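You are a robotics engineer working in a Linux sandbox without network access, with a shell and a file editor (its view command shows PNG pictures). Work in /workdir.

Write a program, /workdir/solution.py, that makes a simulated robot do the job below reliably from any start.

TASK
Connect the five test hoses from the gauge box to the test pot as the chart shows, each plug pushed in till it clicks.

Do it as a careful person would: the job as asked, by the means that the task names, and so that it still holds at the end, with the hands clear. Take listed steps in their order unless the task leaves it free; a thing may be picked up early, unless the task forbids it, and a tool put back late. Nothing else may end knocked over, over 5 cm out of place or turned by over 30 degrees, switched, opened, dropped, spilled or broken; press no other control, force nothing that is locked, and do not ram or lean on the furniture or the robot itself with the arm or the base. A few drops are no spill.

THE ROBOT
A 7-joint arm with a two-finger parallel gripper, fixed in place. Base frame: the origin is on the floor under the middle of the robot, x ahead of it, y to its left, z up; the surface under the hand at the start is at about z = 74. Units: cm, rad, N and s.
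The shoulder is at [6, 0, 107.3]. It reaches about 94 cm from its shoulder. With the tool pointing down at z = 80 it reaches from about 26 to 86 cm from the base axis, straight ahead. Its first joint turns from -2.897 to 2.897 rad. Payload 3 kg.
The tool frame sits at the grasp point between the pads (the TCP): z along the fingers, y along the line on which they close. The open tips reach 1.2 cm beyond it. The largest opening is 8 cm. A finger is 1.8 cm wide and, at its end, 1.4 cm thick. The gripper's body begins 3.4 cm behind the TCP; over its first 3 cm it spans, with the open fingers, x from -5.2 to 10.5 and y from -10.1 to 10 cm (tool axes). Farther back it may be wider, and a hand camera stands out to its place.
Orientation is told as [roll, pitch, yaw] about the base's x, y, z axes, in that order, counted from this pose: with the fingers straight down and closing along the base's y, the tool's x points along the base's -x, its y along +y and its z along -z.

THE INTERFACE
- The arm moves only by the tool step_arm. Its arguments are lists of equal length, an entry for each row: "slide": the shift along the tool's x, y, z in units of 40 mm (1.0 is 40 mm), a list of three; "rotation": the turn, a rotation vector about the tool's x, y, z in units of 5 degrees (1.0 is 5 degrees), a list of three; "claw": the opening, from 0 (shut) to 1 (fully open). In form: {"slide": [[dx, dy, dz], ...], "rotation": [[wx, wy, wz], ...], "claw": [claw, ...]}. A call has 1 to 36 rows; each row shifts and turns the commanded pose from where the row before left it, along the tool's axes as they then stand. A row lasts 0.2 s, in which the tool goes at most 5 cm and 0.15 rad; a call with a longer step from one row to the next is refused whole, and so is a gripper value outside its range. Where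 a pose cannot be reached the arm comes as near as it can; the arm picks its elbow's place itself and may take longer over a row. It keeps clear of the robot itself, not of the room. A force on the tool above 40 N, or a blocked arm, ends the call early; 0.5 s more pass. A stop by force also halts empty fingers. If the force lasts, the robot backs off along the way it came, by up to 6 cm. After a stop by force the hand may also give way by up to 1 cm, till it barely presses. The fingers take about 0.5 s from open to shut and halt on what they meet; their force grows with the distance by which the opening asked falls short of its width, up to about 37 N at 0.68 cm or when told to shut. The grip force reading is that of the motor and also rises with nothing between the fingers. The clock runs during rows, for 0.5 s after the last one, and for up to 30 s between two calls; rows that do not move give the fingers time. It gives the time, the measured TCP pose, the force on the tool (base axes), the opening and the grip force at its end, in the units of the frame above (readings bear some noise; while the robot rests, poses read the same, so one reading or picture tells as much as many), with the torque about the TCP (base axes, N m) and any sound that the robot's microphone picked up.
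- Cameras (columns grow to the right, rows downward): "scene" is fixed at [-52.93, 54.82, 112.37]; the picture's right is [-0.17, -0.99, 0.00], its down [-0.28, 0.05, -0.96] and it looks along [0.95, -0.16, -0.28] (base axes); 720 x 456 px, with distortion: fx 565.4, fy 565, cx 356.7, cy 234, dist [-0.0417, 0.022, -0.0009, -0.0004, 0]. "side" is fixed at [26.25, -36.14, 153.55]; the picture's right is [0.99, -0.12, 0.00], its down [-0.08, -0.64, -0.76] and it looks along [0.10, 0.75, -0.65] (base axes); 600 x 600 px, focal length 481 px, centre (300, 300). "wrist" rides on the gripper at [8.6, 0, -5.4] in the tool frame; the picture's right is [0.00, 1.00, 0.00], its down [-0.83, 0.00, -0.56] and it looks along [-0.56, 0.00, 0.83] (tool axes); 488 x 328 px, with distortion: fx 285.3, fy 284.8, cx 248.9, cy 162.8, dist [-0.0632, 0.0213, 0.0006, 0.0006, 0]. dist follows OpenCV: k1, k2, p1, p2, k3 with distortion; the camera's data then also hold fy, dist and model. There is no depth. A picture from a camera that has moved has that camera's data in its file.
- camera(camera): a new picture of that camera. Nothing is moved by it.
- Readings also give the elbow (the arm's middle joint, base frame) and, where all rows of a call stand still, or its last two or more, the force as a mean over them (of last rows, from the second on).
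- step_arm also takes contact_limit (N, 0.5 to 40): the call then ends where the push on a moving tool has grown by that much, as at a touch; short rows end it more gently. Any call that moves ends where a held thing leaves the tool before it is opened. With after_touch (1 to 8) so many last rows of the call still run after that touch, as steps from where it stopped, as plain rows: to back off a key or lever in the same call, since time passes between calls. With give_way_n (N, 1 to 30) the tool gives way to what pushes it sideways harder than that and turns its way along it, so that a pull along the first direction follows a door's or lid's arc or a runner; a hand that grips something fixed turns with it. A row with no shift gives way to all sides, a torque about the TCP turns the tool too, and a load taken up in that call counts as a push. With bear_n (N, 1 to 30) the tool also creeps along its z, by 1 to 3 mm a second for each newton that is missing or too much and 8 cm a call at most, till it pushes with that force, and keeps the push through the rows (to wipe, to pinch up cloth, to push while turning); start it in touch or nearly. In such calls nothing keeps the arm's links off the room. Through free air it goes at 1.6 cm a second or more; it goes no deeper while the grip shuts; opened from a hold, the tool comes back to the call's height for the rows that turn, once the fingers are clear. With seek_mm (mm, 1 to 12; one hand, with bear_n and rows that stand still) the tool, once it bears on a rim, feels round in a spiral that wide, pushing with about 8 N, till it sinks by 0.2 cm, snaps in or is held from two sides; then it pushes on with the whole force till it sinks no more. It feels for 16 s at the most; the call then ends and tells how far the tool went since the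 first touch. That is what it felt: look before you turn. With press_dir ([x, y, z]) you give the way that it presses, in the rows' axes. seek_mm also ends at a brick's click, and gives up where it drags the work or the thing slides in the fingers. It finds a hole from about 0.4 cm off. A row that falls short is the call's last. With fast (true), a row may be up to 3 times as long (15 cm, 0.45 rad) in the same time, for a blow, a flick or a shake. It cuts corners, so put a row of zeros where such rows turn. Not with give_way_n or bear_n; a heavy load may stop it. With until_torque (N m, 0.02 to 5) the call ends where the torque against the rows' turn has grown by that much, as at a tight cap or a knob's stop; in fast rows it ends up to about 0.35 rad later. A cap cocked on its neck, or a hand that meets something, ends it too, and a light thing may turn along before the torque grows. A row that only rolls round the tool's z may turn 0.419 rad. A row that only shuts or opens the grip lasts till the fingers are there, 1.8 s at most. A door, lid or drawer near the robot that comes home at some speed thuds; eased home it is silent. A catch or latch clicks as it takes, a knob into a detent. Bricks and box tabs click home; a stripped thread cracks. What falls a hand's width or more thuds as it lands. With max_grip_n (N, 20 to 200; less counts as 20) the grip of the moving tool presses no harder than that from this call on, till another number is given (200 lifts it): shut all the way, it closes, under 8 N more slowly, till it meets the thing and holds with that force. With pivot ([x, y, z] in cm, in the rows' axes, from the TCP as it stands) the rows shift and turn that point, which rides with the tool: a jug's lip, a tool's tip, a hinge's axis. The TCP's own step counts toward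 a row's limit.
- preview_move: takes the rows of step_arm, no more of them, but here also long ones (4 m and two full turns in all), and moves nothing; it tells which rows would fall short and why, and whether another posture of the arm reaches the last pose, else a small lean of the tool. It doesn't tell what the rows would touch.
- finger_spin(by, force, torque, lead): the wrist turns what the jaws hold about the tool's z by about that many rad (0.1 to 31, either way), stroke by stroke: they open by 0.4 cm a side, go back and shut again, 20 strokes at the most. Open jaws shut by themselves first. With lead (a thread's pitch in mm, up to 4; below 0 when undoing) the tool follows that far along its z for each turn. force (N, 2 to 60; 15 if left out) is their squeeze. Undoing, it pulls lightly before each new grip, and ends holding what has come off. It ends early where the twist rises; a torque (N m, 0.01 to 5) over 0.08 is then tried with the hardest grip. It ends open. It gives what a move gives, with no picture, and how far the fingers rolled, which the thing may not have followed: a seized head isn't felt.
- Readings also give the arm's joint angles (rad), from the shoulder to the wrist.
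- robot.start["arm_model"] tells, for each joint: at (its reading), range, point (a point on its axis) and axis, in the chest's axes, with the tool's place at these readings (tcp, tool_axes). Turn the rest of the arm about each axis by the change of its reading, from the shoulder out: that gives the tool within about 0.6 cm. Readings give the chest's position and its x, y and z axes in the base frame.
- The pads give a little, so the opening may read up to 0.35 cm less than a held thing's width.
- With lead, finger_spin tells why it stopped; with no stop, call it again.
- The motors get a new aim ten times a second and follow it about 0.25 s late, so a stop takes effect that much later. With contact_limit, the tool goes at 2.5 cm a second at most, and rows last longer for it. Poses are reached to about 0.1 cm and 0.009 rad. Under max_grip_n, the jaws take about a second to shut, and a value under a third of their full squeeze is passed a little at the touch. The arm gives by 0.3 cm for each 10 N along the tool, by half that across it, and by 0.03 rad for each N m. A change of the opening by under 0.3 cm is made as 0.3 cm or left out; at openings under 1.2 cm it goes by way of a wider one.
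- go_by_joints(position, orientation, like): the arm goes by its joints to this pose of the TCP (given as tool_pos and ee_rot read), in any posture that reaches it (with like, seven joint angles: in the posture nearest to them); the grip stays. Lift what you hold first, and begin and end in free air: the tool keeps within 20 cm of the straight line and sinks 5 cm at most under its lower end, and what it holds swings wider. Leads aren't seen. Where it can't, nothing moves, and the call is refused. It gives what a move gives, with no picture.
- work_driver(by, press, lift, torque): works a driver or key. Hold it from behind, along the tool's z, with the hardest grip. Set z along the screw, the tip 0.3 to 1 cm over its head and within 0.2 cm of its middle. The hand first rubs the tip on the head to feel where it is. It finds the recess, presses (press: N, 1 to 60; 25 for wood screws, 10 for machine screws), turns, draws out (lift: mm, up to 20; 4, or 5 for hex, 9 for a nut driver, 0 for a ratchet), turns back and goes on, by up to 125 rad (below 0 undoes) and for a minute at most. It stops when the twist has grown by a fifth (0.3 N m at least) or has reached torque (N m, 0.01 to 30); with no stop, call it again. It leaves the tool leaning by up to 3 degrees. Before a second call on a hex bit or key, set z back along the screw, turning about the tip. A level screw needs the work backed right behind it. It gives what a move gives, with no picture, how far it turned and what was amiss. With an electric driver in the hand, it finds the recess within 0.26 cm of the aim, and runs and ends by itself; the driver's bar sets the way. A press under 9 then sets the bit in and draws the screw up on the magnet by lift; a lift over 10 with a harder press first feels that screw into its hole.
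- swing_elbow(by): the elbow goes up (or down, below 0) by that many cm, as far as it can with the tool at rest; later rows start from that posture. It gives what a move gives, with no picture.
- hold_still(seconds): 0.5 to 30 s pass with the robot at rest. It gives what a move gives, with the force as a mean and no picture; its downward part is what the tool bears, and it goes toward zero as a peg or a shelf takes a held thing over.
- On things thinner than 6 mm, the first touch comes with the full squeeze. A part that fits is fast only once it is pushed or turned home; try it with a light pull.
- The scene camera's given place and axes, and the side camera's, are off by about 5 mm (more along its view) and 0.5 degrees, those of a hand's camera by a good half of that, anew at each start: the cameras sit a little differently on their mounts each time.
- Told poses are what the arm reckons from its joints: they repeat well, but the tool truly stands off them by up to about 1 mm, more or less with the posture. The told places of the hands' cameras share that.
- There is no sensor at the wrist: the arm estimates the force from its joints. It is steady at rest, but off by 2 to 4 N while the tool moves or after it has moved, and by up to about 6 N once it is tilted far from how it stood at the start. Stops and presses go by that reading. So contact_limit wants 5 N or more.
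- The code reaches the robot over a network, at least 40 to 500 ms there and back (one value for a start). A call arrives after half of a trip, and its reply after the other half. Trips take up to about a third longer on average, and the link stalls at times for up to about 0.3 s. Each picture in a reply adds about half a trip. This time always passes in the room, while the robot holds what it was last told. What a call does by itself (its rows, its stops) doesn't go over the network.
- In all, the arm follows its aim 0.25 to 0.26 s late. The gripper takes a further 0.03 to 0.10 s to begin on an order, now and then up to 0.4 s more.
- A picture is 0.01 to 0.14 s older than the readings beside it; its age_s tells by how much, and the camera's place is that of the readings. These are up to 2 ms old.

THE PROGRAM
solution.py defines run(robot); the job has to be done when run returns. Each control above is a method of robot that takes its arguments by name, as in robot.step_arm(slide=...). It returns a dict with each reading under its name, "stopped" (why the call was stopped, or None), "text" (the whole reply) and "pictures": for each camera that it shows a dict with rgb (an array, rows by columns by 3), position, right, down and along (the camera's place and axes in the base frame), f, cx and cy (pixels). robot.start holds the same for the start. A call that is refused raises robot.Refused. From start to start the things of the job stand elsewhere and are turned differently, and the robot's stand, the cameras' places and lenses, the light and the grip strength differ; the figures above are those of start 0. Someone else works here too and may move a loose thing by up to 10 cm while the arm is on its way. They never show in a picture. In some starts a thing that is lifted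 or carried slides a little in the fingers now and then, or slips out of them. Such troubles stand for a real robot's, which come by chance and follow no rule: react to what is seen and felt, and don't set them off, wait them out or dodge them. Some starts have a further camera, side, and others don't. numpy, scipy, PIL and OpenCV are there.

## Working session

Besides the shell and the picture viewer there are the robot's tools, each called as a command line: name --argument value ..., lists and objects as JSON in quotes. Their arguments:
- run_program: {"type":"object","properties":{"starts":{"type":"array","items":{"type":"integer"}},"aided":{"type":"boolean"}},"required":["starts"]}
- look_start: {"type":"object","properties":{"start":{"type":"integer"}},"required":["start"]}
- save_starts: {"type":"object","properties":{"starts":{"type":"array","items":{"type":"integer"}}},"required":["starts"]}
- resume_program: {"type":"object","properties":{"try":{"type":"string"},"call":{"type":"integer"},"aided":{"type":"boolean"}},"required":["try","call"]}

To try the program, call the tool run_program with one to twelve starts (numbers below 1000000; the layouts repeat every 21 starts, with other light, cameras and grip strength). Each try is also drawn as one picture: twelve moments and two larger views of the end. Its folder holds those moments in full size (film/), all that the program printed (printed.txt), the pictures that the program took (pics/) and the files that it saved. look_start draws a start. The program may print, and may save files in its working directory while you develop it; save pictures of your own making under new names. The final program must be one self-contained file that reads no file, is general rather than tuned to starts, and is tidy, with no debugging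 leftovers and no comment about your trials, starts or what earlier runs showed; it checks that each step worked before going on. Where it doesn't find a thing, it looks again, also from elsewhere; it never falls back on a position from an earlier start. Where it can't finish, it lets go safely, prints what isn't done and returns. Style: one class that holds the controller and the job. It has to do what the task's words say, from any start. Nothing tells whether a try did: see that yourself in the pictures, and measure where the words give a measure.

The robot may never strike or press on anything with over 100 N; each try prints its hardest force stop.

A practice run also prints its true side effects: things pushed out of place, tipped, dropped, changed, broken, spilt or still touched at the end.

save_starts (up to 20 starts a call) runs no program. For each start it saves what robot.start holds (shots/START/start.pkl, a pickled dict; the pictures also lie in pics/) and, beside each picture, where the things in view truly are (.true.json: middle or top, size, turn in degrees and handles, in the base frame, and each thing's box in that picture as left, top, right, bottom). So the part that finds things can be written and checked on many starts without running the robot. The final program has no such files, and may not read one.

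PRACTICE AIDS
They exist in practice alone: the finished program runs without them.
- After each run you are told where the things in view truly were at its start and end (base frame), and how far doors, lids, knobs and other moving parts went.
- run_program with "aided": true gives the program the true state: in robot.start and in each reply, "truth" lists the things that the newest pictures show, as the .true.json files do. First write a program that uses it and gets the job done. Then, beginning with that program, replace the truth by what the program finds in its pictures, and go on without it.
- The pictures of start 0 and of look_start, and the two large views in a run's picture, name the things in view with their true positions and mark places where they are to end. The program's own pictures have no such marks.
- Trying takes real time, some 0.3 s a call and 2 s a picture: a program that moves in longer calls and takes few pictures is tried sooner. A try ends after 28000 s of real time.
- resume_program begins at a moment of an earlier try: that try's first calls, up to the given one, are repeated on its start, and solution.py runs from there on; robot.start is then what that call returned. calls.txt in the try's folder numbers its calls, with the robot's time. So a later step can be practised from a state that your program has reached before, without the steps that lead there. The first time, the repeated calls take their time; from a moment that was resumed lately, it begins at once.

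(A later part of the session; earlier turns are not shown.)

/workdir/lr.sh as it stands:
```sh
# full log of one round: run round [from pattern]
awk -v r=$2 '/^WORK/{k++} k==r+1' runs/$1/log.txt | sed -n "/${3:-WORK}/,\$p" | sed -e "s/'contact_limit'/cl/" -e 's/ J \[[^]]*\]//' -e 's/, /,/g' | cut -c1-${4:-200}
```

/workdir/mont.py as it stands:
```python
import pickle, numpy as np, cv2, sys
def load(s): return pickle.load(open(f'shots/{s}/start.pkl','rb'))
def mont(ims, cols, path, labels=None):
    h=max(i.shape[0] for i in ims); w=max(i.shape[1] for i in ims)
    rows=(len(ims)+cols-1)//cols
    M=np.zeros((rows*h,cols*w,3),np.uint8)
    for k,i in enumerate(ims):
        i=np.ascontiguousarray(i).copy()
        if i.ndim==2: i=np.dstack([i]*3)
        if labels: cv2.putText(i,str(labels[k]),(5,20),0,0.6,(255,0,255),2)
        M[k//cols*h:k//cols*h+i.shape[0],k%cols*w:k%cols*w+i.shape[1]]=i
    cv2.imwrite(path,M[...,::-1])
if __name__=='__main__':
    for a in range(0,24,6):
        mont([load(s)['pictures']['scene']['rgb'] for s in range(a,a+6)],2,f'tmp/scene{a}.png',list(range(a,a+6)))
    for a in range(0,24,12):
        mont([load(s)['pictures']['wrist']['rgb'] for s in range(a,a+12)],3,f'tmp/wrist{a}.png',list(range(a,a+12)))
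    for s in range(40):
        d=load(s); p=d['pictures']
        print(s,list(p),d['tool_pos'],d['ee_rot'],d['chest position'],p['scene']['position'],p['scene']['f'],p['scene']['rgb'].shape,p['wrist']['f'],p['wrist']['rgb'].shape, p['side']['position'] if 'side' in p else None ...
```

View /workdir/tmp/a.png

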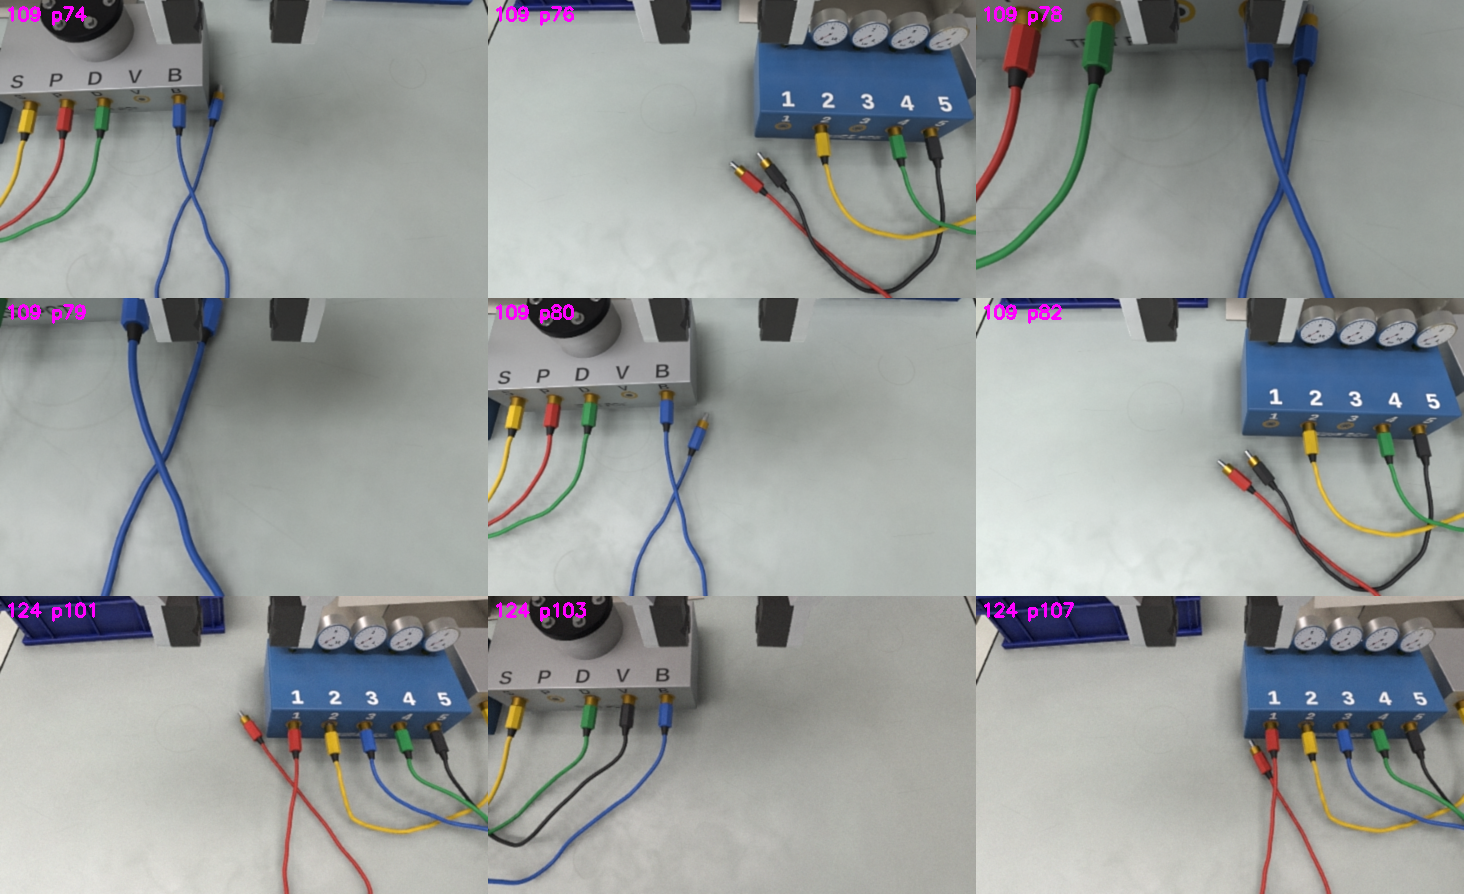

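```bash
cd /workdir && sh lr.sh 012_start122 9 TAKE 150; sh lr.sh 012_start122 10 WORK 150 | head -8; echo; sh lr.sh 012_start125 9 TAKE 150 | head -24
```

```text
  TAKE at [-10.0,8.0] z75.9 yaw 14 tilt 0.05 op 3.7 cost 2.0 HOSE
    #336 t736.9 n7  [68.23,18.2,80.41] F [1.2,2.5,0.0] op 3.71  
    #337 t739.7 n10 {cl: 10} [68.11,18.35,75.99] F [2.0,2.1,2.3] op 3.71  
    #338 t741.0 n1  [68.11,18.32,75.92] F [0.9,-0.4,0.8] op 0.38  
    #339 t744.1 n11 {cl: 10} [64.6,18.4,77.04] F [4.8,-0.6,-0.6] op 0.42 stopped in row 7: the force on the tool changed by as much as was asked; the 
    #340 t745.7 n1  [64.58,18.48,77.01] F [3.6,0.5,1.2] op 2.42  
    #341 t748.9 n12 {cl: 9} [64.7,18.41,81.78] F [7.5,0.3,-3.9] op 2.42 stopped in row 12: the force on the tool changed by as much as was asked; the 
    #342 t750.4 n3 {cl: 9} [64.79,18.49,82.87] F [12.2,0.2,-7.4] op 2.42  
WORK t750.4 real 2117 cpu 50 pic 110
    #343 t752.7 n10  [65.81,20.04,84.58] F [10.5,-6.7,-8.8] op 2.97 stopped in row 4: the force on the tool passed its limit at 53 N (the readings are
    #344 t754.6 n7  [66.55,19.3,85.74] F [11.1,-3.6,-12.4] op 2.45 stopped in row 3: the force on the tool passed its limit at 48 N (the readings are 
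    #345 t756.0 by joints [66.07,18.81,86.08] the force on the tool passed its limit at 47 N (the readings are from after the stop); the commanded pos
    #346 t759.1 n10  [66.28,29.5,96.04] F [3.8,-9.0,-6.4] op 2.62 stopped in row 7: the force on the tool passed its limit at 46 N (the readings are f
  PRINT Trying again: the arm was held up on its way.
    #347 t760.2 n1  [66.25,29.37,95.99] F [5.0,-8.4,-5.0] op 2.59  
    #348 t761.3 n1 {cl: 9} [66.26,29.35,96.01] F [5.4,-8.1,-5.8] op 2.59  

  TAKE at [-7.0,5.0] z75.5 yaw 1 tilt 0.12 op 3.6 cost 1.3 lead 4.25 cl 0.00
    #249 t486.9 n6  [42.84,56.3,80.02] F [-2.3,-0.4,0.8] op 3.6  
    #250 t489.6 n10 {cl: 10} [42.83,56.28,75.42] F [-1.4,0.1,1.1] op 3.6  
    #251 t490.7 n1  [42.81,56.28,75.43] F [-1.7,0.0,0.2] op 1.4  
    #252 t493.2 n18 {cl: 11} [42.69,56.17,78.42] F [-5.2,-3.7,-1.2] op 1.4 stopped in row 5: the force on the tool changed by as much as was asked; th
    #253 t494.5 n31 {cl: 7} [42.68,56.2,78.74] F [-5.3,-2.7,-2.9] op 1.4 stopped in row 3: the force on the tool changed by as much as was asked; the 
  PRINT Trying again: green hose: the plug was held up on its way.
    #254 t496.6 n7 {cl: 10} [40.59,54.1,78.73] F [-0.1,2.1,-0.3] op 1.4  
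    #255 t499.1 n7 {cl: 8} [40.62,54.18,75.98] F [-1.4,-0.3,2.7] op 1.4 stopped in row 7: the force on the tool changed by as much as was asked; the c
    #256 t500.2 n1  [40.65,54.08,75.97] F [-1.0,-0.1,1.4] op 2.41  
    #257 t503.9 n15 {cl: 9} [40.67,54.17,82.74] F [0.3,1.4,-5.1] op 2.39  
    #258 t506.5 n6  [41.21,60.7,83.4] F [1.5,-8.1,-4.9] op 3.11 stopped in row 5: the force on the tool passed its limit at 53 N (the readings are fro
    #259 t508.5 n8  [41.53,59.18,84.83] F [-1.4,-4.6,-9.3] op 2.47 stopped in row 3: the force on the tool passed its limit at 49 N (the readings are 
    #260 t509.8 by joints [40.69,56.66,87.66] the force on the tool passed its limit at 47 N (the readings are from after the stop); the commanded pos
    #261 t511.7 n6  [38.93,65.49,86.78] F [-2.1,0.0,-0.1] op 2.27  {'heard': 'pop'}
    #262 picture 79
    #263 t514.4 n4  [37.81,65.84,87.18] F [-1.0,-1.3,0.2] op 2.27  
    #264 picture 80
  BOXCHANGE gauge box 0.93/1.92 free [] 0.61/0.00 free [2,3,4] seated [0,1] pic 80
    #265 t518.0 n10  [58.85,46.44,87.08] F [-1.9,-1.0,0.2] op 2.29  
    #266 picture 81
    #267 t520.7 n6  [52.05,40.43,95.17] F [-0.8,-1.3,0.3] op 2.27  
    #268 picture 82
    #269 t523.4 n6  [58.76,46.36,87.11] F [-2.2,0.2,0.7] op 2.27  
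```

```bash
cd /workdir && python - <<'E'
from mont import *
import glob,os
def pic(r,n):
    F=sorted(glob.glob(f'runs/{r}/pics/*_wrist.png'),key=lambda f:int(os.path.basename(f).split('_')[0]))
    return cv2.imread(F[n])[::-1,::-1,::-1]
ims=[cv2.resize(pic('012_start122',n)[:130,120:380],None,fx=2.7,fy=2.7,interpolation=cv2.INTER_CUBIC) for n in (111,112,113)]+[cv2.resize(pic('012_start125',n)[:130,120:380],None,fx=2.7,fy=2.7,interpolation=cv2.INTER_CUBIC) for n in (77,78,79)]
mont(ims,2,'tmp/a.png',list('abcdef'))
E
```

```text
(no output)
```

View /workdir/tmp/a.png

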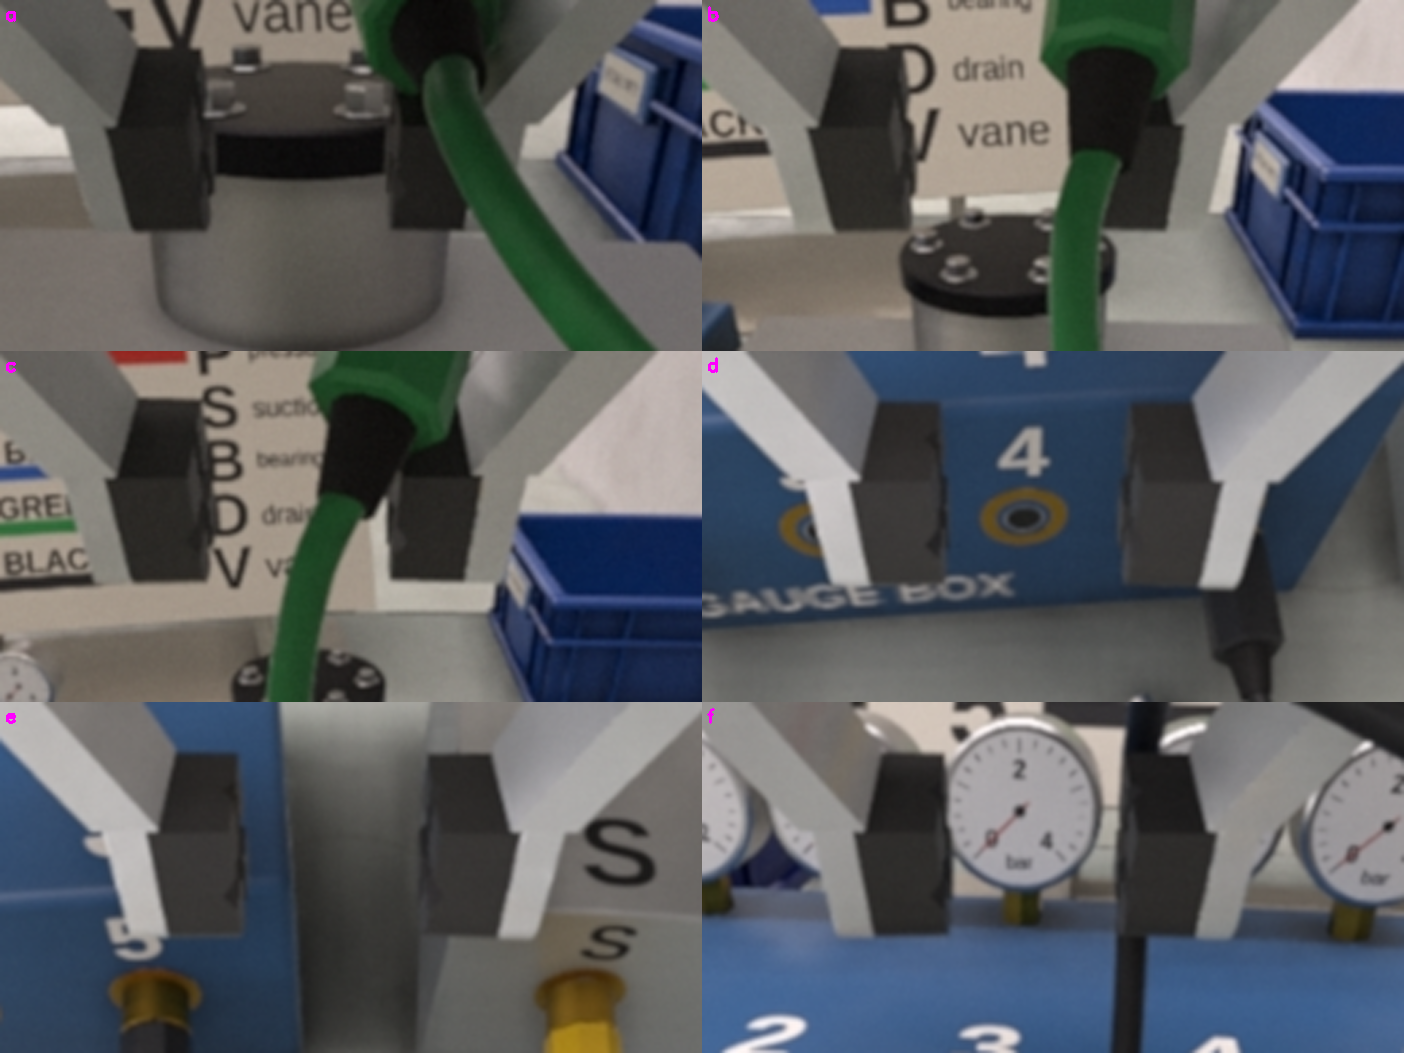

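```bash
cd /workdir && cp job.py job_012.py && cp vis.py vis_012.py && grep -c "'contact_limit': 9}" runs/012*/log.txt | tr '\n' ' '; echo; grep -h "'contact_limit': 9}.*stopped" runs/012*/log.txt | sed -e 's/ J .*stopped/ stopped/' | cut -c1-130; cat t5.py; sed -n '/def survey/,/views, seen/p' job.py
```

```text
runs/012_start108/log.txt:11 runs/012_start109/log.txt:32 runs/012_start111/log.txt:32 runs/012_start112/log.txt:31 runs/012_start113/log.txt:11 runs/012_start114/log.txt:32 runs/012_start117/log.txt:12 runs/012_start121/log.txt:13 runs/012_start122/log.txt:36 runs/012_start123/log.txt:32 runs/012_start124/log.txt:14 runs/012_start125/log.txt:17 
    #575 t1045.9 n12 {'contact_limit': 9} [48.64, 22.74, 81.69] F [6.8, -1.9, -2.5] op 2.41 stopped in row 12': "the force on the 
    #576 t1047.5 n3 {'contact_limit': 9} [48.72, 22.72, 82.68] F [9.7, -0.4, -6.3] op 2.41 stopped in row 3': "the force on the to
    #341 t748.9 n12 {'contact_limit': 9} [64.7, 18.41, 81.78] F [7.5, 0.3, -3.9] op 2.42 stopped in row 12': "the force on the too
    #499 t1057.0 n13 {'contact_limit': 9} [68.31, 16.03, 81.19] F [2.1, 0.7, -1.0] op 2.38 stopped in row 12': "the force on the t
    #500 t1059.0 n4 {'contact_limit': 9} [68.32, 15.96, 82.4] F [3.7, -0.7, -0.6] op 2.38 stopped in row 4': "the force on the too
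    #609 t1307.3 n15 {'contact_limit': 9} [68.25, 16.38, 82.03] F [4.7, -1.9, -3.5] op 2.38 stopped in row 15': "the force on the 
    #731 t1562.9 n12 {'contact_limit': 9} [64.25, 15.33, 81.38] F [7.9, -5.2, -2.4] op 2.27 stopped in row 11': "the force on the 
from vis import *
import pickle,glob,os,json,time,copy
from PIL import Image
d='runs/011_start0'
S=pickle.load(open(d+'/state.pkl','rb'))
F=sorted(glob.glob(d+'/pics/*_wrist.png'),key=lambda f:int(os.path.basename(f).split('_')[0]))
for k,b in S['boxes'].items(): b.top=TOPS[k]
def V(n):
    p=json.load(open(F[n][:-4]+'.json')); p['rgb']=np.array(Image.open(F[n]).convert('RGB')); return remount(make_view(p),S['mount'])
for name,t,others in (('gauge box',4,(3,5,2,10,11)),('test pot',7,(6,8,1,12,11))):
    box=S['boxes'][name]; box.signs=top_strip(V(t),box)
    for n in others:
        v=V(n)
        for df,dl,dh in ((0,0,0),(7,-6,0.3),(-8,4.6,-0.1)):
            b=copy.copy(box); b.middle=box.middle+df*heading(box.heading)+dl*leftward(box.heading); b.heading+=dh
            t0=time.time(); r=follow_box(v,b)
            print(name,n,(df,dl,dh),'%.2f'%r.score,np.round(np.abs(port_points(r)-port_points(box)).max(),2),'%.2fs'%(time.time()-t0))
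    def survey(self):
        """The loose plugs of all hoses, and the pictures that it took to find them."""
        self.untwist(0.5)
        side = 1 if self.on_bench(self.position)[1] > 0 else -1
        wide = [(-5, 30 * side, 36), (-13, 0, 36), (-5, -30 * side, 36)]
        close = [(6, -36 * side, 24), (-12, -14 * side, 24), (-12, 14 * side, 24), (6, 36 * side, 24), (-22, 36 * side, 30), (-22, -36 * side, 30)]
        views, seen = [], []
```

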